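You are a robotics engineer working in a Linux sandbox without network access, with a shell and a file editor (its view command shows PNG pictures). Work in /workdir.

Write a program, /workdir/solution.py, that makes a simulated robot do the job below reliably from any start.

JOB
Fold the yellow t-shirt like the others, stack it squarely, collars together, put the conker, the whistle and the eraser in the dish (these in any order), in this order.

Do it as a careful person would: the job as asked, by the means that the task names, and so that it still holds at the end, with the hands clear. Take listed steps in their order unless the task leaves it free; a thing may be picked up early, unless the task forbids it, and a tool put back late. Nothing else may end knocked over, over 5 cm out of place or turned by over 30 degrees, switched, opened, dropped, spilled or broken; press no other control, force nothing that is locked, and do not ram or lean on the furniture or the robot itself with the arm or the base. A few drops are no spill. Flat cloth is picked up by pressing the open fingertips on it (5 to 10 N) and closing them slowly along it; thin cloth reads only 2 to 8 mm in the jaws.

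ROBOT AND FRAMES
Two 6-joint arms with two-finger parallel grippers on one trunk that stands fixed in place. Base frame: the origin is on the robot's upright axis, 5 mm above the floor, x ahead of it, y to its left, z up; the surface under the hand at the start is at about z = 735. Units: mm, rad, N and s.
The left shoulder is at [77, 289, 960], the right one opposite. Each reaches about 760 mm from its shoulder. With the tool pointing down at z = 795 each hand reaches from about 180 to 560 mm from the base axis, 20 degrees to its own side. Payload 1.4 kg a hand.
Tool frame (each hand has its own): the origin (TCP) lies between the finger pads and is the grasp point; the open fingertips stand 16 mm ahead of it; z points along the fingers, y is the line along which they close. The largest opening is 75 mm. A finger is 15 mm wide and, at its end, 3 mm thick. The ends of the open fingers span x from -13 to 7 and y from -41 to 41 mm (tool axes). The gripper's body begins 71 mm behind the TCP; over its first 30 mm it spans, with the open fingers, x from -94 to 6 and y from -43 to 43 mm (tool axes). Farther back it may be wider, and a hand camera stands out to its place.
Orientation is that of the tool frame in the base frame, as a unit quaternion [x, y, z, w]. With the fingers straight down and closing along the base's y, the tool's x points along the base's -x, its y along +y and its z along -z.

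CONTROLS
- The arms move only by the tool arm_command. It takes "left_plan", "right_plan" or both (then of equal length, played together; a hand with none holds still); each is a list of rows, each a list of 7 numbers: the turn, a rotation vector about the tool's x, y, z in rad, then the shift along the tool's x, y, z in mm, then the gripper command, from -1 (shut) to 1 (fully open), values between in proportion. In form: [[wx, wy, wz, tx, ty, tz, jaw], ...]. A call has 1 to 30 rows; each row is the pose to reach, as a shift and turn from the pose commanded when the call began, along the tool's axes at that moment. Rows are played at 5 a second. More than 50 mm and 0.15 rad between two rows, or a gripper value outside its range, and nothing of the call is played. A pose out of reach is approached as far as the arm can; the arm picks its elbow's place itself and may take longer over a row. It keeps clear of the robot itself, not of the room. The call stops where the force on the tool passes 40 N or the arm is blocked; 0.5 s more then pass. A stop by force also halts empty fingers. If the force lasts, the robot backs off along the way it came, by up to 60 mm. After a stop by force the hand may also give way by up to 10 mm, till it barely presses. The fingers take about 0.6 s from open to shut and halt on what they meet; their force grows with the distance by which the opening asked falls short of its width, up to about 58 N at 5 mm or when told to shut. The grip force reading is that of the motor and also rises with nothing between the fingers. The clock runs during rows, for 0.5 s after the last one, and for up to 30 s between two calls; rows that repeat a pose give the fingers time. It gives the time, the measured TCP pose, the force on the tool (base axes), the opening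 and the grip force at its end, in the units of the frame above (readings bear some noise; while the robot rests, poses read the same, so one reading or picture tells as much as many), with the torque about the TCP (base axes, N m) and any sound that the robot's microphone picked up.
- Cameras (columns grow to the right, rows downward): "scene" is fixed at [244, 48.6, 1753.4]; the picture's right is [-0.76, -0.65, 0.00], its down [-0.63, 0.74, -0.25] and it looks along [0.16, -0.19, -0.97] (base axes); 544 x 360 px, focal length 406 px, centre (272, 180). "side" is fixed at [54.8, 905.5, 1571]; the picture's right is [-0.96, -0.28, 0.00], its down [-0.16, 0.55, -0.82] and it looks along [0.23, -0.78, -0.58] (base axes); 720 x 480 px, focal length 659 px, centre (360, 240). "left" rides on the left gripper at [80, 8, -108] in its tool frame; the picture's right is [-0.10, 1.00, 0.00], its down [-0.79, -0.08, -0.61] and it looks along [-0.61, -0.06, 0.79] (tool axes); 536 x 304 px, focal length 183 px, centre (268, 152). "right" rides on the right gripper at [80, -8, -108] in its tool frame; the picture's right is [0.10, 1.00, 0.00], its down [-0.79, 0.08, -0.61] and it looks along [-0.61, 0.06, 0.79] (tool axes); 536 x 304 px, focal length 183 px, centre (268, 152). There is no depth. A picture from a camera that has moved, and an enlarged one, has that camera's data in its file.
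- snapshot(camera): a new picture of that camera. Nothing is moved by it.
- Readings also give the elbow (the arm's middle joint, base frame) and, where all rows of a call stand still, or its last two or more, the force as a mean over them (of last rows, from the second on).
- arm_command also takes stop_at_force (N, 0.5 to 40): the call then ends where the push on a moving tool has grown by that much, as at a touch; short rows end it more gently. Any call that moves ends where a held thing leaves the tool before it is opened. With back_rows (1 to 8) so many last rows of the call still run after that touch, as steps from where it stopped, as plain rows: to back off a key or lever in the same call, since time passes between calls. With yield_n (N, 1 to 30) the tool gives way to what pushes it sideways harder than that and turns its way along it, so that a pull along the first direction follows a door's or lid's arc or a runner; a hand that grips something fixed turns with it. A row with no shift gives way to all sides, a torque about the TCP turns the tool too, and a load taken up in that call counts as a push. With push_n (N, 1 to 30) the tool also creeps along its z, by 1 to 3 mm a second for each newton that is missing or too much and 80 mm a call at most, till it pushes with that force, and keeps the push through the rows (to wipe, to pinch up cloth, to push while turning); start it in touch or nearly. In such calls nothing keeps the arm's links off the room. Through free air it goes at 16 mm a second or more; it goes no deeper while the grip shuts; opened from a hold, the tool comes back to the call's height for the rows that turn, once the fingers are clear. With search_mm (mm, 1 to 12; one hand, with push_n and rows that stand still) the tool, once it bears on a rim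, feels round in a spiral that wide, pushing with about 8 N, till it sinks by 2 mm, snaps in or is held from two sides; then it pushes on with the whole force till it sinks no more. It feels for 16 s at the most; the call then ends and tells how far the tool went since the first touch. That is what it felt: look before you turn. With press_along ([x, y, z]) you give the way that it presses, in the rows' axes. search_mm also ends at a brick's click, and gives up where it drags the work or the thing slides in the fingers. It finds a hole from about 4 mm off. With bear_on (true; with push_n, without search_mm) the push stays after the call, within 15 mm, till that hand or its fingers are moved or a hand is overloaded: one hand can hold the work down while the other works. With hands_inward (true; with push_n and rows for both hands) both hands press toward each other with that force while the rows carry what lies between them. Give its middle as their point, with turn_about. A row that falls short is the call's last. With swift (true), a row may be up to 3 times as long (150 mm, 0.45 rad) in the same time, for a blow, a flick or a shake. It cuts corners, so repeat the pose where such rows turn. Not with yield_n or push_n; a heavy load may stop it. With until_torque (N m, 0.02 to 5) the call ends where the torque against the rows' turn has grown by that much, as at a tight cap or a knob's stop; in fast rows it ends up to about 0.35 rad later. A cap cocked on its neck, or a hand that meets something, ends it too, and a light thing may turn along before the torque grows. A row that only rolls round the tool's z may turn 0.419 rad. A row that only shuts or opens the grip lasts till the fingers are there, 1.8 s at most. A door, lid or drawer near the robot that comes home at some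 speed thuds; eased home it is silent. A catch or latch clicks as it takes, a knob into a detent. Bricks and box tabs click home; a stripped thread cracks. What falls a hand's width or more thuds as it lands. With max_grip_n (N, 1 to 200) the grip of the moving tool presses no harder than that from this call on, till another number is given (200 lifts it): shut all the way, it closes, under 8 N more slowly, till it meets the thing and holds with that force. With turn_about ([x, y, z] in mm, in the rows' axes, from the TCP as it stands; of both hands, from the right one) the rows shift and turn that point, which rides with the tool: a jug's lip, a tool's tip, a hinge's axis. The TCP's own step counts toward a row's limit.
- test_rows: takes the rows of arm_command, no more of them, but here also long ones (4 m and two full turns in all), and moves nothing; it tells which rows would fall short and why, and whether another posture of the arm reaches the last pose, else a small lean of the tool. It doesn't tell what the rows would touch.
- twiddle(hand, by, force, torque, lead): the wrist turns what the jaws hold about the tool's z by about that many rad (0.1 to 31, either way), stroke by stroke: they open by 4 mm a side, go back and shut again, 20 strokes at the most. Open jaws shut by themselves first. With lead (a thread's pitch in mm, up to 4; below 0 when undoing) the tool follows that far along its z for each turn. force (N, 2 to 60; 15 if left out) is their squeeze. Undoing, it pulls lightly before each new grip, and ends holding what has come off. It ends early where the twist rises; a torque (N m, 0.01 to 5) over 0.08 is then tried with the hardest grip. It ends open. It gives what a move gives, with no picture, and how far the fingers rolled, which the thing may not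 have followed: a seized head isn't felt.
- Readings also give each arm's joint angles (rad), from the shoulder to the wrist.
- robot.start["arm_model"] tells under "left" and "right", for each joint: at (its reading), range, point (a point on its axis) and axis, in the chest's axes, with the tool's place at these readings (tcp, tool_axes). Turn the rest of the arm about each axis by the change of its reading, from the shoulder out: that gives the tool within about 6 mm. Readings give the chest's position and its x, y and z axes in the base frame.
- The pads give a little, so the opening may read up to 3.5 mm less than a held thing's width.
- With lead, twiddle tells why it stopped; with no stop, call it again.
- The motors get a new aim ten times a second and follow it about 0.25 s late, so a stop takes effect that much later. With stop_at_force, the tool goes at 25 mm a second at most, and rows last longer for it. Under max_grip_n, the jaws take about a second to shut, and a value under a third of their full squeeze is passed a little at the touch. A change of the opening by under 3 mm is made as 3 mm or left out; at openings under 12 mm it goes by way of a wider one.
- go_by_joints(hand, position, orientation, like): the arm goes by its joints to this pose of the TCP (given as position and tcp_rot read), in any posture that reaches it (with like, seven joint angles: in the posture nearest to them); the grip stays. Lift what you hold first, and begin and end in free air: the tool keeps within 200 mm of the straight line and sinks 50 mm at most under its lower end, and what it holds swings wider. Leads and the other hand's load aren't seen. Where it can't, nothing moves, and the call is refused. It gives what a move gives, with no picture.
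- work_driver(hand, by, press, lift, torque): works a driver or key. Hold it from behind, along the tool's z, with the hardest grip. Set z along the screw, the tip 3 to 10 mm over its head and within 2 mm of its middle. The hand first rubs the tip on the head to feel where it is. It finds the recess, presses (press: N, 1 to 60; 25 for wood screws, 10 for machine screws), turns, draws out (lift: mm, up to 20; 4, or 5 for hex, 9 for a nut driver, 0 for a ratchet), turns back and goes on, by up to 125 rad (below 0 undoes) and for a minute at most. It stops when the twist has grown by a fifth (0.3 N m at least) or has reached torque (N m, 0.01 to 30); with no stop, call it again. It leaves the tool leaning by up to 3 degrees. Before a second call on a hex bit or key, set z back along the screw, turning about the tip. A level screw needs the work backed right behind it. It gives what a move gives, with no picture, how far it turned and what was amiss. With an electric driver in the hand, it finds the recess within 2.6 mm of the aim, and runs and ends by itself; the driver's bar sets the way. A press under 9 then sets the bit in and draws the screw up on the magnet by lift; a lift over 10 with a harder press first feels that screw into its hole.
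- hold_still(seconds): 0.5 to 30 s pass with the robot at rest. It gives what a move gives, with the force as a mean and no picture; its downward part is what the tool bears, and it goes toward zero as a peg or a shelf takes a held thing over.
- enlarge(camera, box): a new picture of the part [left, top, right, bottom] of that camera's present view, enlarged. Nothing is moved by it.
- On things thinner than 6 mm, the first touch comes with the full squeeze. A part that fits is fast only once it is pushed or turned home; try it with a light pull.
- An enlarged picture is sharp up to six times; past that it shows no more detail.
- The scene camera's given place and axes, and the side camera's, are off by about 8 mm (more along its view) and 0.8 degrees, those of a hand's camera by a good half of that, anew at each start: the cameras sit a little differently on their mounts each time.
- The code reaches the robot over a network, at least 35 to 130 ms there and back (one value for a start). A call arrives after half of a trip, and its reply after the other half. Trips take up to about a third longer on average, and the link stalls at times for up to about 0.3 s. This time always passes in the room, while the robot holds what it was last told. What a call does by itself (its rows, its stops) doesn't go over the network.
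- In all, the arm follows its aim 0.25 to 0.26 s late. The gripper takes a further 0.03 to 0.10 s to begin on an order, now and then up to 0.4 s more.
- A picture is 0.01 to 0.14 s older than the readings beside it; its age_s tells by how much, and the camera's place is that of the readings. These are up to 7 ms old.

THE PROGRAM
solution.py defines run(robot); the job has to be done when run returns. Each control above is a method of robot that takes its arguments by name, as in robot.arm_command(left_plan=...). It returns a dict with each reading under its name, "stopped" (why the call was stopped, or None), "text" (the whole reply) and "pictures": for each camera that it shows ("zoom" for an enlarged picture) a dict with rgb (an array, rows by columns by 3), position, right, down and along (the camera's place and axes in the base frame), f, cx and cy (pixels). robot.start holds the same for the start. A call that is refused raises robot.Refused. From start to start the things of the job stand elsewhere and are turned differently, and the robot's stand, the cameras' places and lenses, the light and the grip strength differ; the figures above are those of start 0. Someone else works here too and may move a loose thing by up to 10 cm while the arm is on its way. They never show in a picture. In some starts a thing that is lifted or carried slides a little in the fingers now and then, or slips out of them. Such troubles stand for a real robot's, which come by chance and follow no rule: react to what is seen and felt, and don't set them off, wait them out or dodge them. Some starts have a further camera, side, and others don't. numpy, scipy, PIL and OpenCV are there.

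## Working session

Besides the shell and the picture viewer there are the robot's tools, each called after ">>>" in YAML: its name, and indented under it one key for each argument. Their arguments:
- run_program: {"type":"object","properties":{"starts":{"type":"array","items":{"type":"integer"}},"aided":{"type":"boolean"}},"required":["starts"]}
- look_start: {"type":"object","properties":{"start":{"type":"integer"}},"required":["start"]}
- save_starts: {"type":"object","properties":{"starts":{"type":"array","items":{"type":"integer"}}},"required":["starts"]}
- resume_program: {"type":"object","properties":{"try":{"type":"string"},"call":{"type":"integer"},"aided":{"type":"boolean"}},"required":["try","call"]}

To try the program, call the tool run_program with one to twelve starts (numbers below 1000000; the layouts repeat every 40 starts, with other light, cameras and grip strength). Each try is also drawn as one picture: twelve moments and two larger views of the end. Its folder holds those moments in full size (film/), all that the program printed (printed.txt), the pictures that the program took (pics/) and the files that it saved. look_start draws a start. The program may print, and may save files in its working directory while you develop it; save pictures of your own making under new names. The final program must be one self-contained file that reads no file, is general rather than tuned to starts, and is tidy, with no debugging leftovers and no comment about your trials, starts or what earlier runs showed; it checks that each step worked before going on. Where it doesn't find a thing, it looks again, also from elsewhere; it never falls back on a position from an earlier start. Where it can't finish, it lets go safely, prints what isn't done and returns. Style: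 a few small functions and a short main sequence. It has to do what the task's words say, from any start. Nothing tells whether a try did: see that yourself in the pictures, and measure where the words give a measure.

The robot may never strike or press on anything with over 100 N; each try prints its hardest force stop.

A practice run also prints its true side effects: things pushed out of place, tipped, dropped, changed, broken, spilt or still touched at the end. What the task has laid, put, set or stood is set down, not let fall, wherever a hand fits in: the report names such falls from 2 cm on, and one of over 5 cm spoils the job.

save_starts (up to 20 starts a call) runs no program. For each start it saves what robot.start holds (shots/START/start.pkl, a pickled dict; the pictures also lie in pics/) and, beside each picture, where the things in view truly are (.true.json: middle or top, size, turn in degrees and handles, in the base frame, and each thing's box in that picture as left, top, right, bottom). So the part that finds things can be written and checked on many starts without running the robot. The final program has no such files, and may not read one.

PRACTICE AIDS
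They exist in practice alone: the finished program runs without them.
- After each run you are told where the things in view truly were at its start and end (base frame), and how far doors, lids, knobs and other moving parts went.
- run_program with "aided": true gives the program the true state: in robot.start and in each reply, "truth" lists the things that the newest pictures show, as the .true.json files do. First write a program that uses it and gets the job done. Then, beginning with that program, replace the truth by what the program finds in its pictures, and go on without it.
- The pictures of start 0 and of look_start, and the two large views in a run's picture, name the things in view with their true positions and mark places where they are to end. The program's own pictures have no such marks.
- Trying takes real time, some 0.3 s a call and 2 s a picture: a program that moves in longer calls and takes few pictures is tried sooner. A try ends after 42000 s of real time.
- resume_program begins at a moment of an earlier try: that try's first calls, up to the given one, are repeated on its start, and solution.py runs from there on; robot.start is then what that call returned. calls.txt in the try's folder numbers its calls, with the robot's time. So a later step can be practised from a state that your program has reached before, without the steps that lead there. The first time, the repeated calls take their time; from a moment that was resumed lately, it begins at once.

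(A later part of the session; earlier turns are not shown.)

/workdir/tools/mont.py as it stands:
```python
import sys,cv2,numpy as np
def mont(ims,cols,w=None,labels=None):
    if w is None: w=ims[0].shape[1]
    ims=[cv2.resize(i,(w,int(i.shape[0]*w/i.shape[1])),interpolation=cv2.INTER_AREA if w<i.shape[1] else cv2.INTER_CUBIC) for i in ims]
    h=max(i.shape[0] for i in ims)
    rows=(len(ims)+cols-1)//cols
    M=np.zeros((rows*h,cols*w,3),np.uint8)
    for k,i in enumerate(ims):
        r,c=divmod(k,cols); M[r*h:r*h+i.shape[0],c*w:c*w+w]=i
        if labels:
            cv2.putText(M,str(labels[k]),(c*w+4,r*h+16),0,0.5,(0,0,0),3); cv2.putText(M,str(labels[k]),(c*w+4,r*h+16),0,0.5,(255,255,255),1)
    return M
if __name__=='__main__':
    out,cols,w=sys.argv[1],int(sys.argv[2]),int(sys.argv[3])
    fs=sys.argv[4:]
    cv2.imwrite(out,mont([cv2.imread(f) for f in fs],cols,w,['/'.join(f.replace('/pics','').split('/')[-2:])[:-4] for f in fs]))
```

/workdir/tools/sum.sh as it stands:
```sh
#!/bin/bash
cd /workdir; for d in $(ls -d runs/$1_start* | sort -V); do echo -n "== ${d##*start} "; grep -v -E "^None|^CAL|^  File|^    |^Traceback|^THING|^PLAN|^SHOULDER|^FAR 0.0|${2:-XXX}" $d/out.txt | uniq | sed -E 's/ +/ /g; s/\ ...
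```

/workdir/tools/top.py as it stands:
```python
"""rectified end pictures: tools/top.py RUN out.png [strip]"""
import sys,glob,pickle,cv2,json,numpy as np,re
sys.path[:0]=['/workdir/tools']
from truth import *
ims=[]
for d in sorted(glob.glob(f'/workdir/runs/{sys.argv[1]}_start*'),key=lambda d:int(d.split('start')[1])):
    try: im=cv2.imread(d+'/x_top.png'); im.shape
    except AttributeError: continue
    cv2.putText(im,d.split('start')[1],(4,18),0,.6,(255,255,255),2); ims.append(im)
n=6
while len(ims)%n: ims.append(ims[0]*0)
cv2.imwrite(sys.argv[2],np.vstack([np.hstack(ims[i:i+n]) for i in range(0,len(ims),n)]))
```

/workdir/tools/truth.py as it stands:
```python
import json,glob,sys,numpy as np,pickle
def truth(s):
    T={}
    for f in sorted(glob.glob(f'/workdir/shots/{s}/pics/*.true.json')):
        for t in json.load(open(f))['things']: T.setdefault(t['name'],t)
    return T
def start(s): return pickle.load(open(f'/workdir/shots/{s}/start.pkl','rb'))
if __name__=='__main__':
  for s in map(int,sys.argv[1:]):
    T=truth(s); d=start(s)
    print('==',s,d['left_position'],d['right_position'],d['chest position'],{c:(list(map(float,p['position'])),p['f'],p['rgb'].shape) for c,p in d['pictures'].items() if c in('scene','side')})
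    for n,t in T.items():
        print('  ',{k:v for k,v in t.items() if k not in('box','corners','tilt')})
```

>>> run_program:
  starts: [0,3,4,6,12,14,7,1,52,54,46,49]
  aided: true

```text
start 0: the program ran to its end; ended at 311 s after 158 calls; force stops 0; side effects: none; picture: runs/017_start0/film.png
truly, at the start (base frame, mm): yellow t-shirt middle [524.0, 205.0, 737.0], its own corners (two of the hem, then the upper outer ends) [[325.0, 410.0, 737.0], [266.0, 82.0, 737.0], [592.0, -64.0, 738.0], [681.0, 433.0, 738.0]], the middle of its top edge [723.0, 169.0, 737.0], 100% lying open; conker middle [267.0, -93.0, 747.0], turned 78.0 degrees; finds dish top [281.0, -281.0, 739.0], turned -96.0 degrees; whistle middle [352.0, -82.0, 744.0], turned 168.0 degrees; eraser middle [427.0, -71.0, 743.0], turned -39.0 degrees; dish middle [281.0, -281.0, 749.0], turned -96.0 degrees; folded green t-shirt middle [486.0, -241.0, 787.0], turned -100.0 degrees; folded white t-shirt middle [488.0, -251.0, 766.0], turned -99.0 degrees; folded blue t-shirt middle [494.0, -248.0, 745.0], turned -102.0 degrees
truly, at the end (base frame, mm): yellow t-shirt middle [481.0, -237.0, 811.0], its own corners (two of the hem, then the upper outer ends) [[580.0, -216.0, 799.0], [570.0, -256.0, 799.0], [527.0, -196.0, 798.0], [508.0, -273.0, 807.0]], the middle of its top edge [587.0, -252.0, 799.0], 28% lying open; conker middle [286.0, -258.0, 751.0], turned -75.0 degrees; finds dish top [284.0, -283.0, 739.0], turned -95.0 degrees; whistle middle [257.0, -311.0, 748.0], turned 72.0 degrees; eraser middle [294.0, -310.0, 747.0], turned 68.0 degrees

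start 3: the program ran to its end; ended at 159 s after 92 calls; force stops 0; side effects: none; picture: runs/017_start3/film.png
truly, at the start (base frame, mm): yellow t-shirt middle [546.0, 248.0, 747.0], its own corners (two of the hem, then the upper outer ends) [[324.0, 427.0, 746.0], [305.0, 95.0, 747.0], [647.0, -10.0, 747.0], [675.0, 494.0, 747.0]], the middle of its top edge [749.0, 237.0, 746.0], 100% lying open; conker middle [379.0, -108.0, 756.0], turned 124.0 degrees; finds dish top [390.0, -218.0, 748.0], turned -94.0 degrees; whistle middle [331.0, -36.0, 753.0], turned -136.0 degrees; eraser middle [412.0, -39.0, 752.0], turned 18.0 degrees; dish middle [390.0, -218.0, 758.0], turned -94.0 degrees; folded green t-shirt middle [595.0, -153.0, 796.0], turned -86.0 degrees; folded white t-shirt middle [601.0, -156.0, 775.0], turned -85.0 degrees; folded blue t-shirt middle [606.0, -152.0, 754.0], turned -87.0 degrees
truly, at the end (base frame, mm): yellow t-shirt middle [589.0, -152.0, 818.0], its own corners (two of the hem, then the upper outer ends) [[684.0, -105.0, 808.0], [703.0, -179.0, 808.0], [623.0, -100.0, 808.0], [621.0, -186.0, 816.0]], the middle of its top edge [693.0, -144.0, 814.0], 27% lying open; conker middle [379.0, -108.0, 756.0], turned 124.0 degrees; finds dish top [390.0, -218.0, 748.0], turned -94.0 degrees; whistle middle [331.0, -36.0, 753.0], turned -136.0 degrees; eraser middle [412.0, -39.0, 752.0], turned 18.0 degrees

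start 4: the program ran to its end; ended at 300 s after 159 calls; force stops 0; side effects: none; picture: runs/017_start4/film.png
truly, at the start (base frame, mm): yellow t-shirt middle [546.0, 333.0, 743.0], its own corners (two of the hem, then the upper outer ends) [[325.0, 514.0, 742.0], [304.0, 182.0, 743.0], [645.0, 74.0, 744.0], [677.0, 578.0, 744.0]], the middle of its top edge [748.0, 320.0, 742.0], 100% lying open; conker middle [417.0, 73.0, 753.0], turned -129.0 degrees; finds dish top [341.0, -154.0, 745.0], turned -88.0 degrees; whistle middle [371.0, -31.0, 750.0], turned -123.0 degrees; eraser middle [297.0, -43.0, 749.0], turned -108.0 degrees; dish middle [341.0, -154.0, 755.0], turned -88.0 degrees; folded green t-shirt middle [574.0, -101.0, 793.0], turned -92.0 degrees; folded white t-shirt middle [577.0, -109.0, 771.0], turned -91.0 degrees; folded blue t-shirt middle [583.0, -105.0, 751.0], turned -94.0 degrees
truly, at the end (base frame, mm): yellow t-shirt middle [561.0, -95.0, 817.0], its own corners (two of the hem, then the upper outer ends) [[666.0, -63.0, 804.0], [645.0, -82.0, 804.0], [595.0, -40.0, 806.0], [577.0, -134.0, 820.0]], the middle of its top edge [665.0, -89.0, 818.0], 27% lying open; conker middle [333.0, -125.0, 757.0], turned 168.0 degrees; finds dish top [339.0, -154.0, 745.0], turned -87.0 degrees; whistle middle [351.0, -175.0, 754.0], turned -82.0 degrees; eraser middle [316.0, -173.0, 753.0], turned -102.0 degrees

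start 6: the program ran to its end; ended at 399 s after 198 calls; force stops 0; side effects: none; picture: runs/017_start6/film.png
truly, at the start (base frame, mm): yellow t-shirt middle [518.0, 432.0, 738.0], its own corners (two of the hem, then the upper outer ends) [[278.0, 587.0, 738.0], [295.0, 254.0, 739.0], [645.0, 186.0, 739.0], [620.0, 690.0, 739.0]], the middle of its top edge [720.0, 443.0, 738.0], 100% lying open; conker middle [421.0, 157.0, 748.0], turned -109.0 degrees; finds dish top [386.0, -63.0, 740.0], turned -81.0 degrees; whistle middle [494.0, 158.0, 745.0], turned 3.0 degrees; eraser middle [293.0, 208.0, 744.0], turned -80.0 degrees; dish middle [386.0, -63.0, 750.0], turned -81.0 degrees; folded green t-shirt middle [595.0, -19.0, 788.0], turned -85.0 degrees; folded white t-shirt middle [599.0, -26.0, 767.0], turned -84.0 degrees; folded blue t-shirt middle [604.0, -21.0, 746.0], turned -86.0 degrees
truly, at the end (base frame, mm): yellow t-shirt middle [581.0, -10.0, 812.0], its own corners (two of the hem, then the upper outer ends) [[666.0, 24.0, 800.0], [643.0, 14.0, 802.0], [611.0, 46.0, 800.0], [629.0, -22.0, 808.0]], the middle of its top edge [684.0, 2.0, 807.0], 27% lying open; conker middle [379.0, -27.0, 752.0], turned -61.0 degrees; finds dish top [386.0, -63.0, 740.0], turned -81.0 degrees; whistle middle [403.0, -72.0, 749.0], turned -76.0 degrees; eraser middle [367.0, -83.0, 748.0], turned 112.0 degrees

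start 12: the program ran to its end; ended at 177 s after 92 calls; force stops 0; side effects: none; picture: runs/017_start12/film.png
truly, at the start (base frame, mm): yellow t-shirt middle [483.0, 201.0, 742.0], its own corners (two of the hem, then the upper outer ends) [[271.0, 393.0, 741.0], [234.0, 62.0, 742.0], [569.0, -62.0, 743.0], [625.0, 439.0, 743.0]], the middle of its top edge [684.0, 179.0, 741.0], 100% lying open; conker middle [401.0, -21.0, 752.0], turned 74.0 degrees; finds dish top [280.0, -260.0, 744.0], turned -102.0 degrees; whistle middle [245.0, -112.0, 749.0], turned -158.0 degrees; eraser middle [286.0, -17.0, 748.0], turned 10.0 degrees; folded green t-shirt middle [493.0, -196.0, 792.0], turned -83.0 degrees; folded white t-shirt middle [500.0, -197.0, 770.0], turned -82.0 degrees; dish middle [280.0, -260.0, 754.0], turned -102.0 degrees; folded blue t-shirt middle [505.0, -190.0, 750.0], turned -85.0 degrees; folding card middle [769.0, -175.0, 872.0], turned -90.0 degrees
truly, at the end (base frame, mm): yellow t-shirt middle [487.0, -185.0, 816.0], its own corners (two of the hem, then the upper outer ends) [[571.0, -136.0, 803.0], [590.0, -188.0, 803.0], [514.0, -122.0, 803.0], [514.0, -214.0, 812.0]], the middle of its top edge [588.0, -166.0, 813.0], 25% lying open; conker middle [401.0, -21.0, 752.0], turned 74.0 degrees; finds dish top [280.0, -260.0, 744.0], turned -102.0 degrees; whistle middle [245.0, -112.0, 749.0], turned -158.0 degrees; eraser middle [286.0, -17.0, 748.0], turned 10.0 degrees

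start 14: the program ran to its end; ended at 164 s after 92 calls; force stops 0; side effects: none; picture: runs/017_start14/film.png
truly, at the start (base frame, mm): yellow t-shirt middle [479.0, 170.0, 735.0], its own corners (two of the hem, then the upper outer ends) [[278.0, 372.0, 734.0], [223.0, 44.0, 735.0], [551.0, -97.0, 735.0], [633.0, 401.0, 735.0]], the middle of its top edge [679.0, 137.0, 734.0], 100% lying open; conker middle [304.0, -75.0, 744.0], turned -6.0 degrees; finds dish top [268.0, -314.0, 736.0], turned -96.0 degrees; whistle middle [381.0, -30.0, 741.0], turned -143.0 degrees; eraser middle [390.0, -100.0, 740.0], turned -112.0 degrees; folded green t-shirt middle [471.0, -276.0, 784.0], turned -90.0 degrees; folded white t-shirt middle [478.0, -278.0, 763.0], turned -89.0 degrees; dish middle [268.0, -314.0, 746.0], turned -96.0 degrees; folded blue t-shirt middle [483.0, -274.0, 742.0], turned -91.0 degrees; folding card middle [742.0, -218.0, 865.0], turned -97.0 degrees
truly, at the end (base frame, mm): yellow t-shirt middle [457.0, -265.0, 809.0], its own corners (two of the hem, then the upper outer ends) [[543.0, -244.0, 798.0], [536.0, -247.0, 796.0], [499.0, -207.0, 796.0], [495.0, -296.0, 807.0]], the middle of its top edge [557.0, -252.0, 799.0], 26% lying open; conker middle [304.0, -75.0, 744.0], turned -6.0 degrees; finds dish top [268.0, -314.0, 736.0], turned -96.0 degrees; whistle middle [381.0, -30.0, 741.0], turned -143.0 degrees; eraser middle [390.0, -100.0, 740.0], turned -112.0 degrees; dish middle [268.0, -314.0, 746.0], turned -96.0 degrees

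start 7: the program ran to its end; ended at 163 s after 92 calls; force stops 0; side effects: none; picture: runs/017_start7/film.png
truly, at the start (base frame, mm): yellow t-shirt middle [592.0, 191.0, 737.0], its own corners (two of the hem, then the upper outer ends) [[381.0, 383.0, 737.0], [342.0, 53.0, 737.0], [676.0, -73.0, 738.0], [735.0, 428.0, 738.0]], the middle of its top edge [793.0, 167.0, 737.0], 100% lying open; conker middle [335.0, -158.0, 747.0], turned 176.0 degrees; finds dish top [379.0, -309.0, 739.0], turned -93.0 degrees; whistle middle [349.0, -57.0, 744.0], turned -10.0 degrees; eraser middle [424.0, -48.0, 743.0], turned -29.0 degrees; dish middle [379.0, -309.0, 749.0], turned -93.0 degrees; folded green t-shirt middle [582.0, -209.0, 787.0], turned -91.0 degrees; folded white t-shirt middle [588.0, -214.0, 766.0], turned -90.0 degrees; folded blue t-shirt middle [592.0, -210.0, 745.0], turned -92.0 degrees
truly, at the end (base frame, mm): yellow t-shirt middle [569.0, -203.0, 812.0], its own corners (two of the hem, then the upper outer ends) [[670.0, -178.0, 799.0], [637.0, -183.0, 799.0], [609.0, -150.0, 798.0], [595.0, -233.0, 808.0]], the middle of its top edge [665.0, -182.0, 801.0], 27% lying open; conker middle [335.0, -158.0, 747.0], turned 176.0 degrees; finds dish top [379.0, -309.0, 739.0], turned -93.0 degrees; whistle middle [349.0, -57.0, 744.0], turned -10.0 degrees; eraser middle [424.0, -48.0, 743.0], turned -29.0 degrees

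start 1: the program ran to its end; ended at 185 s after 98 calls; force stops 0; side effects: none; picture: runs/017_start1/film.png
truly, at the start (base frame, mm): yellow t-shirt middle [618.0, 228.0, 736.0], its own corners (two of the hem, then the upper outer ends) [[405.0, 417.0, 735.0], [371.0, 86.0, 736.0], [707.0, -35.0, 737.0], [758.0, 468.0, 737.0]], the middle of its top edge [820.0, 207.0, 735.0], 100% lying open; conker middle [363.0, -63.0, 746.0], turned 159.0 degrees; finds dish top [397.0, -254.0, 738.0], turned -97.0 degrees; whistle middle [442.0, -121.0, 743.0], turned -68.0 degrees; eraser middle [435.0, -34.0, 742.0], turned -79.0 degrees; dish middle [397.0, -254.0, 748.0], turned -97.0 degrees; folded green t-shirt middle [633.0, -180.0, 786.0], turned -91.0 degrees; folded white t-shirt middle [639.0, -186.0, 764.0], turned -90.0 degrees; folded blue t-shirt middle [642.0, -182.0, 744.0], turned -93.0 degrees
truly, at the end (base frame, mm): yellow t-shirt middle [610.0, -171.0, 810.0], its own corners (two of the hem, then the upper outer ends) [[720.0, -142.0, 798.0], [695.0, -171.0, 797.0], [632.0, -127.0, 797.0], [645.0, -207.0, 811.0]], the middle of its top edge [713.0, -172.0, 803.0], 28% lying open; conker middle [363.0, -63.0, 746.0], turned 159.0 degrees; finds dish top [397.0, -254.0, 738.0], turned -97.0 degrees; whistle middle [442.0, -121.0, 743.0], turned -68.0 degrees; eraser middle [435.0, -34.0, 742.0], turned -79.0 degrees

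start 52: the program ran to its end; ended at 162 s after 92 calls; force stops 0; side effects: none; picture: runs/017_start52/film.png
truly, at the start (base frame, mm): yellow t-shirt middle [483.0, 201.0, 739.0], its own corners (two of the hem, then the upper outer ends) [[271.0, 393.0, 738.0], [234.0, 62.0, 739.0], [569.0, -62.0, 740.0], [625.0, 439.0, 740.0]], the middle of its top edge [684.0, 179.0, 738.0], 100% lying open; conker middle [401.0, -21.0, 749.0], turned 74.0 degrees; finds dish top [280.0, -260.0, 741.0], turned -102.0 degrees; whistle middle [245.0, -112.0, 746.0], turned -158.0 degrees; eraser middle [286.0, -17.0, 745.0], turned 10.0 degrees; dish middle [280.0, -260.0, 751.0], turned -102.0 degrees; folded green t-shirt middle [493.0, -196.0, 789.0], turned -83.0 degrees; folded white t-shirt middle [500.0, -197.0, 767.0], turned -82.0 degrees; folded blue t-shirt middle [505.0, -190.0, 747.0], turned -85.0 degrees
truly, at the end (base frame, mm): yellow t-shirt middle [486.0, -190.0, 811.0], its own corners (two of the hem, then the upper outer ends) [[582.0, -150.0, 801.0], [608.0, -215.0, 800.0], [529.0, -139.0, 800.0], [506.0, -227.0, 809.0]], the middle of its top edge [583.0, -175.0, 806.0], 26% lying open; conker middle [401.0, -21.0, 749.0], turned 74.0 degrees; finds dish top [280.0, -260.0, 741.0], turned -102.0 degrees; whistle middle [245.0, -112.0, 746.0], turned -158.0 degrees; eraser middle [286.0, -17.0, 745.0], turned 10.0 degrees

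start 54: the program ran to its end; ended at 165 s after 92 calls; force stops 0; side effects: none; picture: runs/017_start54/film.png
truly, at the start (base frame, mm): yellow t-shirt middle [479.0, 170.0, 738.0], its own corners (two of the hem, then the upper outer ends) [[278.0, 372.0, 737.0], [223.0, 44.0, 738.0], [551.0, -97.0, 738.0], [633.0, 401.0, 738.0]], the middle of its top edge [679.0, 137.0, 737.0], 100% lying open; conker middle [304.0, -75.0, 747.0], turned -6.0 degrees; finds dish top [268.0, -314.0, 739.0], turned -96.0 degrees; whistle middle [381.0, -30.0, 744.0], turned -143.0 degrees; eraser middle [390.0, -100.0, 743.0], turned -112.0 degrees; folded green t-shirt middle [471.0, -276.0, 787.0], turned -90.0 degrees; folded white t-shirt middle [478.0, -278.0, 766.0], turned -89.0 degrees; folded blue t-shirt middle [483.0, -274.0, 745.0], turned -91.0 degrees; dish middle [268.0, -314.0, 749.0], turned -96.0 degrees; folding card middle [742.0, -218.0, 868.0], turned -97.0 degrees
truly, at the end (base frame, mm): yellow t-shirt middle [465.0, -270.0, 810.0], its own corners (two of the hem, then the upper outer ends) [[562.0, -249.0, 799.0], [582.0, -284.0, 800.0], [498.0, -206.0, 799.0], [490.0, -315.0, 807.0]], the middle of its top edge [565.0, -273.0, 821.0], 25% lying open; conker middle [304.0, -75.0, 747.0], turned -6.0 degrees; finds dish top [268.0, -314.0, 739.0], turned -96.0 degrees; whistle middle [381.0, -30.0, 744.0], turned -143.0 degrees; eraser middle [390.0, -100.0, 743.0], turned -112.0 degrees; dish middle [268.0, -314.0, 749.0], turned -96.0 degrees

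start 46: the program ran to its end; ended at 284 s after 139 calls; force stops 0; side effects: none; picture: runs/017_start46/film.png
truly, at the start (base frame, mm): yellow t-shirt middle [518.0, 432.0, 741.0], its own corners (two of the hem, then the upper outer ends) [[278.0, 587.0, 741.0], [295.0, 254.0, 742.0], [645.0, 186.0, 742.0], [620.0, 690.0, 742.0]], the middle of its top edge [720.0, 443.0, 741.0], 100% lying open; conker middle [421.0, 157.0, 751.0], turned -109.0 degrees; finds dish top [386.0, -63.0, 743.0], turned -81.0 degrees; whistle middle [494.0, 158.0, 748.0], turned 3.0 degrees; eraser middle [293.0, 208.0, 747.0], turned -80.0 degrees; dish middle [386.0, -63.0, 753.0], turned -81.0 degrees; folded green t-shirt middle [595.0, -19.0, 791.0], turned -85.0 degrees; folded white t-shirt middle [599.0, -26.0, 770.0], turned -84.0 degrees; folded blue t-shirt middle [604.0, -21.0, 749.0], turned -86.0 degrees
truly, at the end (base frame, mm): yellow t-shirt middle [594.0, -16.0, 813.0], its own corners (two of the hem, then the upper outer ends) [[691.0, 39.0, 803.0], [720.0, -71.0, 796.0], [657.0, 14.0, 803.0], [617.0, -36.0, 807.0]], the middle of its top edge [679.0, 15.0, 807.0], 28% lying open; conker middle [396.0, 48.0, 751.0], turned 173.0 degrees; finds dish top [386.0, -63.0, 743.0], turned -81.0 degrees; whistle middle [451.0, 47.0, 748.0], turned -130.0 degrees; eraser middle [337.0, 48.0, 747.0], turned -81.0 degrees

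start 49: the program ran to its end; ended at 172 s after 92 calls; force stops 0; side effects: none; picture: runs/017_start49/film.png
truly, at the start (base frame, mm): yellow t-shirt middle [470.0, 291.0, 748.0], its own corners (two of the hem, then the upper outer ends) [[252.0, 475.0, 748.0], [226.0, 143.0, 748.0], [564.0, 31.0, 749.0], [604.0, 534.0, 749.0]], the middle of its top edge [672.0, 275.0, 748.0], 100% lying open; conker middle [294.0, -64.0, 758.0], turned 30.0 degrees; finds dish top [290.0, -250.0, 750.0], turned 77.0 degrees; whistle middle [286.0, -1.0, 755.0], turned 174.0 degrees; eraser middle [355.0, 2.0, 754.0], turned -32.0 degrees; folded green t-shirt middle [509.0, -185.0, 798.0], turned -91.0 degrees; dish middle [290.0, -250.0, 760.0], turned 77.0 degrees; folded white t-shirt middle [514.0, -192.0, 777.0], turned -90.0 degrees; folded blue t-shirt middle [518.0, -188.0, 756.0], turned -92.0 degrees
truly, at the end (base frame, mm): yellow t-shirt middle [503.0, -178.0, 821.0], its own corners (two of the hem, then the upper outer ends) [[606.0, -133.0, 810.0], [605.0, -186.0, 810.0], [530.0, -118.0, 809.0], [533.0, -219.0, 818.0]], the middle of its top edge [609.0, -179.0, 820.0], 25% lying open; conker middle [294.0, -64.0, 758.0], turned 30.0 degrees; finds dish top [290.0, -250.0, 750.0], turned 77.0 degrees; whistle middle [286.0, -1.0, 755.0], turned 174.0 degrees; eraser middle [355.0, 2.0, 754.0], turned -32.0 degrees
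```

```bash
cd /workdir && for d in $(ls -d runs/017_start* | sort -V); do echo -n "== ${d##*start} "; grep -v -E "^CAL|^SHIRT|^PLAN|^SEEN|^THING|^FINAL|^PINCH.* (85|50|6.|7.|80) [0-9]*$" $d/out.txt | sed -E 's/ +/ /g; s/\. / /g; s/\.\]/]/g; s/, /,/g; s/\.0//g; s/PINCH (.)[a-z]*/P\1/' | cut -c1-150 | tr '\n' '|'; grep -E "^SHIRT (end|pat)" $d/out.txt | grep -o "top [0-9]*" | tr '\n' ' '; echo; done; python3 tools/top.py 017 view/a.png; python3 tools/corn.py 017 | head -12; python3 - <<'E'
import cv2,glob,numpy as np
a=cv2.imread('/workdir/view/a.png')
ims=[cv2.imread(f) for f in sorted(glob.glob('/workdir/runs/017_start*/x_top2.png'),key=lambda d:int(d.split('start')[1].split('/')[0]))]
b=np.vstack([np.hstack(ims[k:k+6]) for k in(0,6)])
cv2.imwrite('/workdir/view/a.png',np.vstack([a[:320],b[:320],a[320:],b[320:]]))
E
```

```text
== 0 {'tight': 14,'dish': 1}|HOLD 3.3 3.1|Pl 7.5 0 32|Pr 4.6 90 30|SPAN 157 [156 -7 7]|ST a [155,-18,2] [[159,-31,-237],[102,-86,-306]]|ST b [160,-20,9] [[173,-16,-227],[118,-59,-303]]|ST c [162,-18,4] [[168,74,-161],[114,126,-168]]|HOLD 3.7 4.4 [162 -17 -2]|Trying again,as a small thing is no longer where it was|GOT 31.5 [ 4 -1 1]|GOT 18.9 [-1 0 -2]|GOT 20.7 [ 2 -2 1]|top 116 top 102 
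== 1 {'tight': 22}|HOLD 3.5 2.4|Pl 5.2 0 32|Pr 3.1 90 30|SPAN 157 [156 -9 4]|ST a [158,-16,3] [[142,26,-201],[87,-69,-311]]|ST b [167,-15,4] [[143,32,-199],[90,-68,-309]]|ST c [167,-18,2] [[140,83,-137],[88,129,-170]]|HOLD 4.5 3.1 [160 -15 -14]|top 106 top 98 
== 3 {'tight': 14}|HOLD 3.3 3|Pl 7.3 0 32|Pr 4.3 90 30|SPAN 157 [153 -12 5]|ST a [155,-17,2] [[190,-33,-214],[109,-64,-308]]|ST b [160,-17,1] [[193,-29,-214],[112,-55,-308]]|ST c [163,-18,2] [[200,48,-169],[122,131,-167]]|HOLD 4.3 3.6 [161 -16 -7]|top 103 top 96 
== 4 {'tight': 14,'dish': 1}|GOT 31.6 [1 1 1]|Pr 2.7 55 26|HOLD 3.5 2.4|Pl 6.4 0 32|Pr 4.2 90 30|SPAN 157 [154 -10 9]|ST a [155,-17,4] [[148,38,-212],[107,-47,-307]]|ST b [161,-16,-6] [[142,44,-220],[90,-35,-315]]|ST c [159,-20,-2] [[157,108,-151],[105,144,-168]]|HOLD 3.8 4.1 [161 -19 -8]|GOT 31.2 [ 1 -1 2]|GOT 19.6 [ 2 -0 1]|GOT 19 [0 3 0]|top 104 top 95 
== 6 {'tight': 14,'dish': 1}|GOT 18.9 [-0 -2 1]|GOT 30.9 [0 1 0]|GOT 19.7 [ 3 -2 3]|HOLD 3.1 2.9|Pl 5.5 0 32|SPAN 157 [156 -14 3]|ST a [159,-16,5] [[144,45,-207],[124,-46,-306]]|ST b [165,-15,1] [[143,44,-212],[119,-44,-310]]|ST c [162,-17,3] [[145,108,-139],[116,141,-167]]|HOLD 4.8 3.6 [161 -15 -7]|Trying again,as a small thing is no longer where it was|GOT 18.9 [-4 2 1]|GOT 19.3 [ 1 1 -0]|GOT 31.3 [-0 -3 2]|top 106 top 99 
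== 7 {'tight': 14}|HOLD 3.9 3.1|Pl 7.3 0 32|Pr 4.7 90 30|SPAN 157 [154 -12 3]|ST a [154,-17,5] [[141,45,-219],[122,-42,-302]]|ST b [160,-16,-4] [[134,42,-228],[106,-47,-310]]|ST c [161,-18,1] [[144,116,-151],[116,146,-168]]|HOLD 4.2 4.7 [159 -17 -12]|top 109 top 101 
== 12 {'tight': 14}|HOLD 2.9 3.4|Pl 5.5 0 32|Pr 4.4 90 30|SPAN 157 [149 -9 7]|ST a [149,-19,0] [[168,-25,-219],[103,-65,-310]]|ST b [153,-18,-6] [[164,-19,-226],[92,-56,-314]]|ST c [153,-21,5] [[176,70,-157],[112,146,-165]]|HOLD 4.8 4.2 [155 -19 -3]|top 108 top 100 
== 14 {'tight': 22}|HOLD 3.4 3.1|Pl 7.5 0 32|Pr 4.4 90 30|SPAN 157 [154 -7 3]|ST a [151,-19,11] [[140,38,-213],[122,-46,-297]]|ST b [157,-19,2] [[133,30,-227],[106,-47,-305]]|ST c [155,-19,2] [[148,116,-157],[111,152,-167]]|HOLD 4.4 4.1 [156 -16 -5]|top 108 top 101 
== 46 {'tight': 14,'dz': 20}|GOT 18.9 [ 1 -1 2]|GOT 31.2 [-0 1 1]|GOT 19.8 [2 1 4]|HOLD 3 3.3|Pl 6 0 32|SPAN 157 [155 -17 1]|ST a [155,-14,16] [[213,-39,-200],[139,-49,-301]]|ST b [159,-11,17] [[218,-37,-197],[144,-49,-297]]|ST c [157,-19,14] [[220,20,-163],[153,106,-169]]|HOLD 5.1 4.5 [159 -13 -4]|top 108 top 93 
== 49 {'tight': 22,'dz': -10,'off': -25}|HOLD 3.6 3.2|Pl 5 0 32|Pr 4.7 90 30|SPAN 157 [153 -15 1]|ST a [153,-26,-9] [[172,-42,-229],[96,-63,-309]]|ST b [160,-25,-16] [[167,-34,-240],[85,-53,-315]]|ST c [156,-29,-14] [[180,79,-168],[103,141,-164]]|HOLD 4.3 4.3 [157 -26 -9]|top 105 top 94 
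== 52 {'tight': 22,'off': -25}|HOLD 3.4 3|Pl 7 0 32|Pr 6.3 90 30|SPAN 157 [152 -9 7]|ST a [149,-25,-4] [[191,-36,-214],[109,-64,-306]]|ST b [155,-27,-5] [[195,-34,-215],[111,-61,-307]]|ST c [156,-25,-1] [[206,46,-169],[126,129,-166]]|HOLD 4.6 4.8 [156 -24 -8]|top 108 top 99 
== 54 {'tight': 14,'dz': -10,'off': -25}|HOLD 3.2 3.2|Pl 4.6 0 32|Pr 4.4 90 30|SPAN 157 [153 -12 6]|ST a [150,-27,-10] [[182,-48,-223],[91,-68,-308]]|ST b [154,-27,-5] [[192,-36,-216],[106,-47,-306]]|ST c [152,-30,-11] [[195,72,-166],[110,149,-162]]|HOLD 4 4 [153 -24 -12]|top 107 top 96 
0 [[-104,83,22],[-95,-72,22],[106,-85,14],[83,101,2]] neck [105, 10] mid [-4, 4] top 54 0.27 FINAL [-106 -88] [117 107] [223 196]
1 [[-115,98,18],[-106,-83,6],[107,-48,12],[93,98,-2]] neck [80, 10] mid [-22, 10] top 48 0.27 FINAL [-125 -83] [104 114] [229 197]
3 [[-97,92,20],[-103,-72,26],[104,-89,6],[84,92,6]] neck [100, 4] mid [-4, 3] top 40 0.26 FINAL [-107 -94] [114 103] [221 197]
4 [[-108,88,20],[-83,-87,14],[102,-75,16],[91,100,-2]] neck [91, 16] mid [-12, 7] top 44 0.26 FINAL [-121 -87] [115 101] [236 188]
6 [[-104,92,26],[-83,-87,20],[114,-59,20],[68,110,16]] neck [87, 12] mid [-12, 11] top 46 0.27 FINAL [-134 -89] [111 111] [245 200]
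7 [[-103,89,24],[-98,-77,32],[101,-75,4],[88,89,18]] neck [80, 30] mid [-12, 7] top 46 0.27 FINAL [-128 -85] [108 95] [236 180]
12 [[-98,99,22],[-86,-69,18],[109,-71,8],[79,101,8]] neck [97, 20] mid [-3, 14] top 46 0.25 FINAL [-105 -75] [117 110] [222 185]
14 [[-105,91,22],[-98,-61,22],[106,-67,12],[68,110,2]] neck [87, 25] mid [-13, 11] top 46 0.26 FINAL [-122 -74] [110 116] [232 190]
46 [[-108,91,30],[-81,-77,28],[116,-92,16],[86,108,6]] neck [89, 27] mid [0, 4] top 54 0.28 FINAL [-109 -99] [118 111] [227 210]
49 [[-101,91,42],[-101,-77,42],[104,-77,28],[95,87,36]] neck [100, 11] mid [-5, 8] top 56 0.25 FINAL [-105 -81] [118 100] [222 181]
52 [[-104,98,16],[-79,-72,10],[107,-85,6],[96,89,0]] neck [93, 14] mid [-5, 8] top 42 0.26 FINAL [-109 -89] [112 104] [221 193]
54 [[-107,88,28],[-101,-59,18],[110,-75,14],[80,95,20]] neck [94, 2] mid [-5, 6] top 48 0.25 FINAL [-107 -80] [111 97] [218 177]
```

View /workdir/view/a.png

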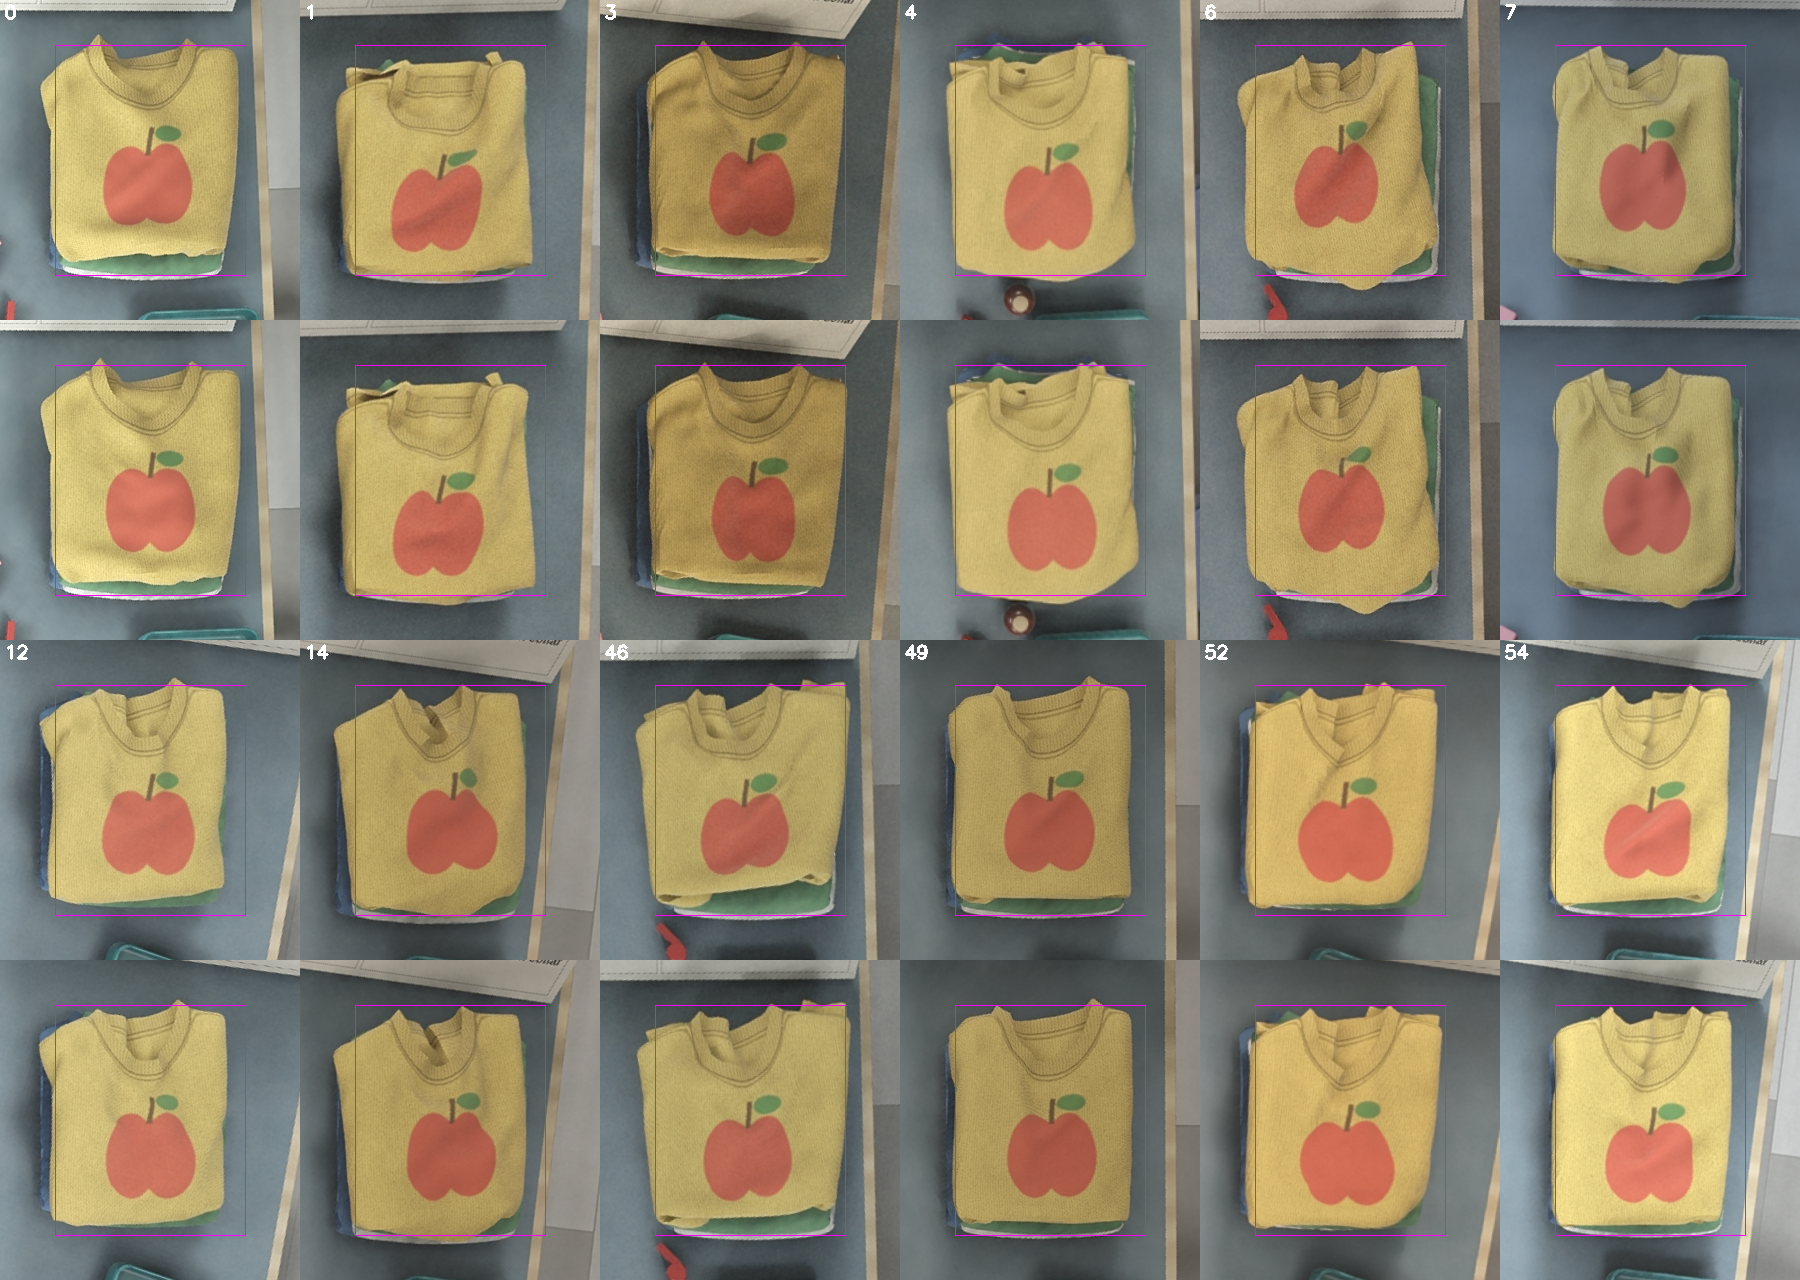

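```bash
cd /workdir && for r in 016 017; do for d in $(ls -d runs/${r}_start* | sort -V); do echo -n "${d##*/} "; grep -E "^SHIRT (half|end)" $d/out.txt | python3 -c "
import sys,re
L=[eval(re.findall(r'corners (\[\[.*\]\])',l)[0]) for l in sys.stdin]; print(str(L[0]).replace(' ',''),'END hem',L[1][1][:2],end=' ')"; grep "SEEN half l" $d/out.txt | cut -c16-; done; done; python3 tools/mont.py view/a.png 4 450 $(for s in 1 6 7 14 3 12 49 54; do ls runs/017_start$s/x_a_*.png; done)  $(for s in 1 6 7 14 3 12 49 54; do ls runs/017_start$s/x_3half*.png; done)
```

```text
016_start0 [[443,150,1],[428,-176,1],[400,-165,7],[337,182,0]] END hem [87, -9]  [337.  85.] 0
016_start1 [[438,166,-2],[435,-122,-19],[372,-104,6],[327,186,-2]] END hem [80, -32]  [337.  82.] 1
016_start2 [[447,161,2],[436,-107,-13],[416,-130,7],[343,181,1]] END hem [106, -28]  [338.  84.] 2
016_start3 [[428,149,2],[421,-162,7],[330,-178,-57],[325,175,1]] END hem [66, 8]  [330.  84.] 1
016_start4 [[440,163,-2],[442,-155,7],[377,-130,2],[329,181,-2]] END hem [54, 30]  [339.  83.] 0
016_start6 [[431,174,-1],[419,-143,8],[397,-136,12],[343,193,-2]] END hem [87, -5]  [335.  86.] 0
016_start7 [[438,152,3],[432,-157,3],[391,-160,2],[342,183,1]] END hem [121, -8]  [339.  82.] -1
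016_start9 [[428,163,1],[444,-147,1],[412,-119,14],[323,183,0]] END hem [109, -26]  [336.  85.] 3
016_start10 [[427,165,3],[431,-132,-14],[350,-145,-107],[317,184,2]] END hem [122, -15]  [335.  85.] 0
016_start12 [[445,164,1],[433,-155,8],[416,-105,24],[359,189,1]] END hem [58, 8]  [335.  83.] -1
016_start14 [[431,149,1],[410,-173,2],[409,-136,17],[325,180,0]] END hem [92, -9]  [337.  80.] 0
016_start19 [[427,163,1],[439,-142,-6],[417,-122,23],[336,199,1]] END hem [119, -59]  [340.  89.] 3
017_start0 [[442,149,1],[422,-176,1],[413,-144,10],[338,178,0]] END hem [82, -8]  [337.  83.] 0
017_start1 [[436,162,-3],[427,-116,-45],[339,-131,-113],[333,180,-3]] END hem [65, 4]  [336.  86.] 0
017_start3 [[432,165,2],[437,-155,2],[394,-149,7],[338,179,2]] END hem [110, -36]  [332.  82.] 0
017_start4 [[437,161,-2],[437,-155,10],[382,-121,5],[328,183,-2]] END hem [74, 21]  [340.  83.] 0
017_start6 [[434,164,0],[427,-146,-2],[338,-171,-64],[331,189,-1]] END hem [59, 21]  [335.  87.] 1
017_start7 [[441,156,2],[433,-165,6],[351,-169,-77],[333,178,1]] END hem [62, 32]  [336.  86.] 0
017_start12 [[435,171,1],[404,-138,11],[386,-154,10],[338,188,1]] END hem [98, -10]  [328.  88.] 1
017_start14 [[435,148,1],[405,-180,1],[408,-159,13],[322,179,0]] END hem [66, 32]  [334.  81.] 0
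017_start46 [[434,170,-3],[437,-155,5],[401,-123,11],[344,187,-4]] END hem [126, -68]  [339.  80.] 0
017_start49 [[438,162,2],[444,-151,2],[411,-138,14],[332,178,1]] END hem [98, -1]  [339.  83.] 1
017_start52 [[439,164,2],[433,-142,14],[415,-109,18],[337,188,2]] END hem [116, -36]  [333.  82.] 0
017_start54 [[432,158,1],[436,-166,4],[413,-116,16],[350,181,0]] END hem [111, -7]  [335.  80.] -2
```

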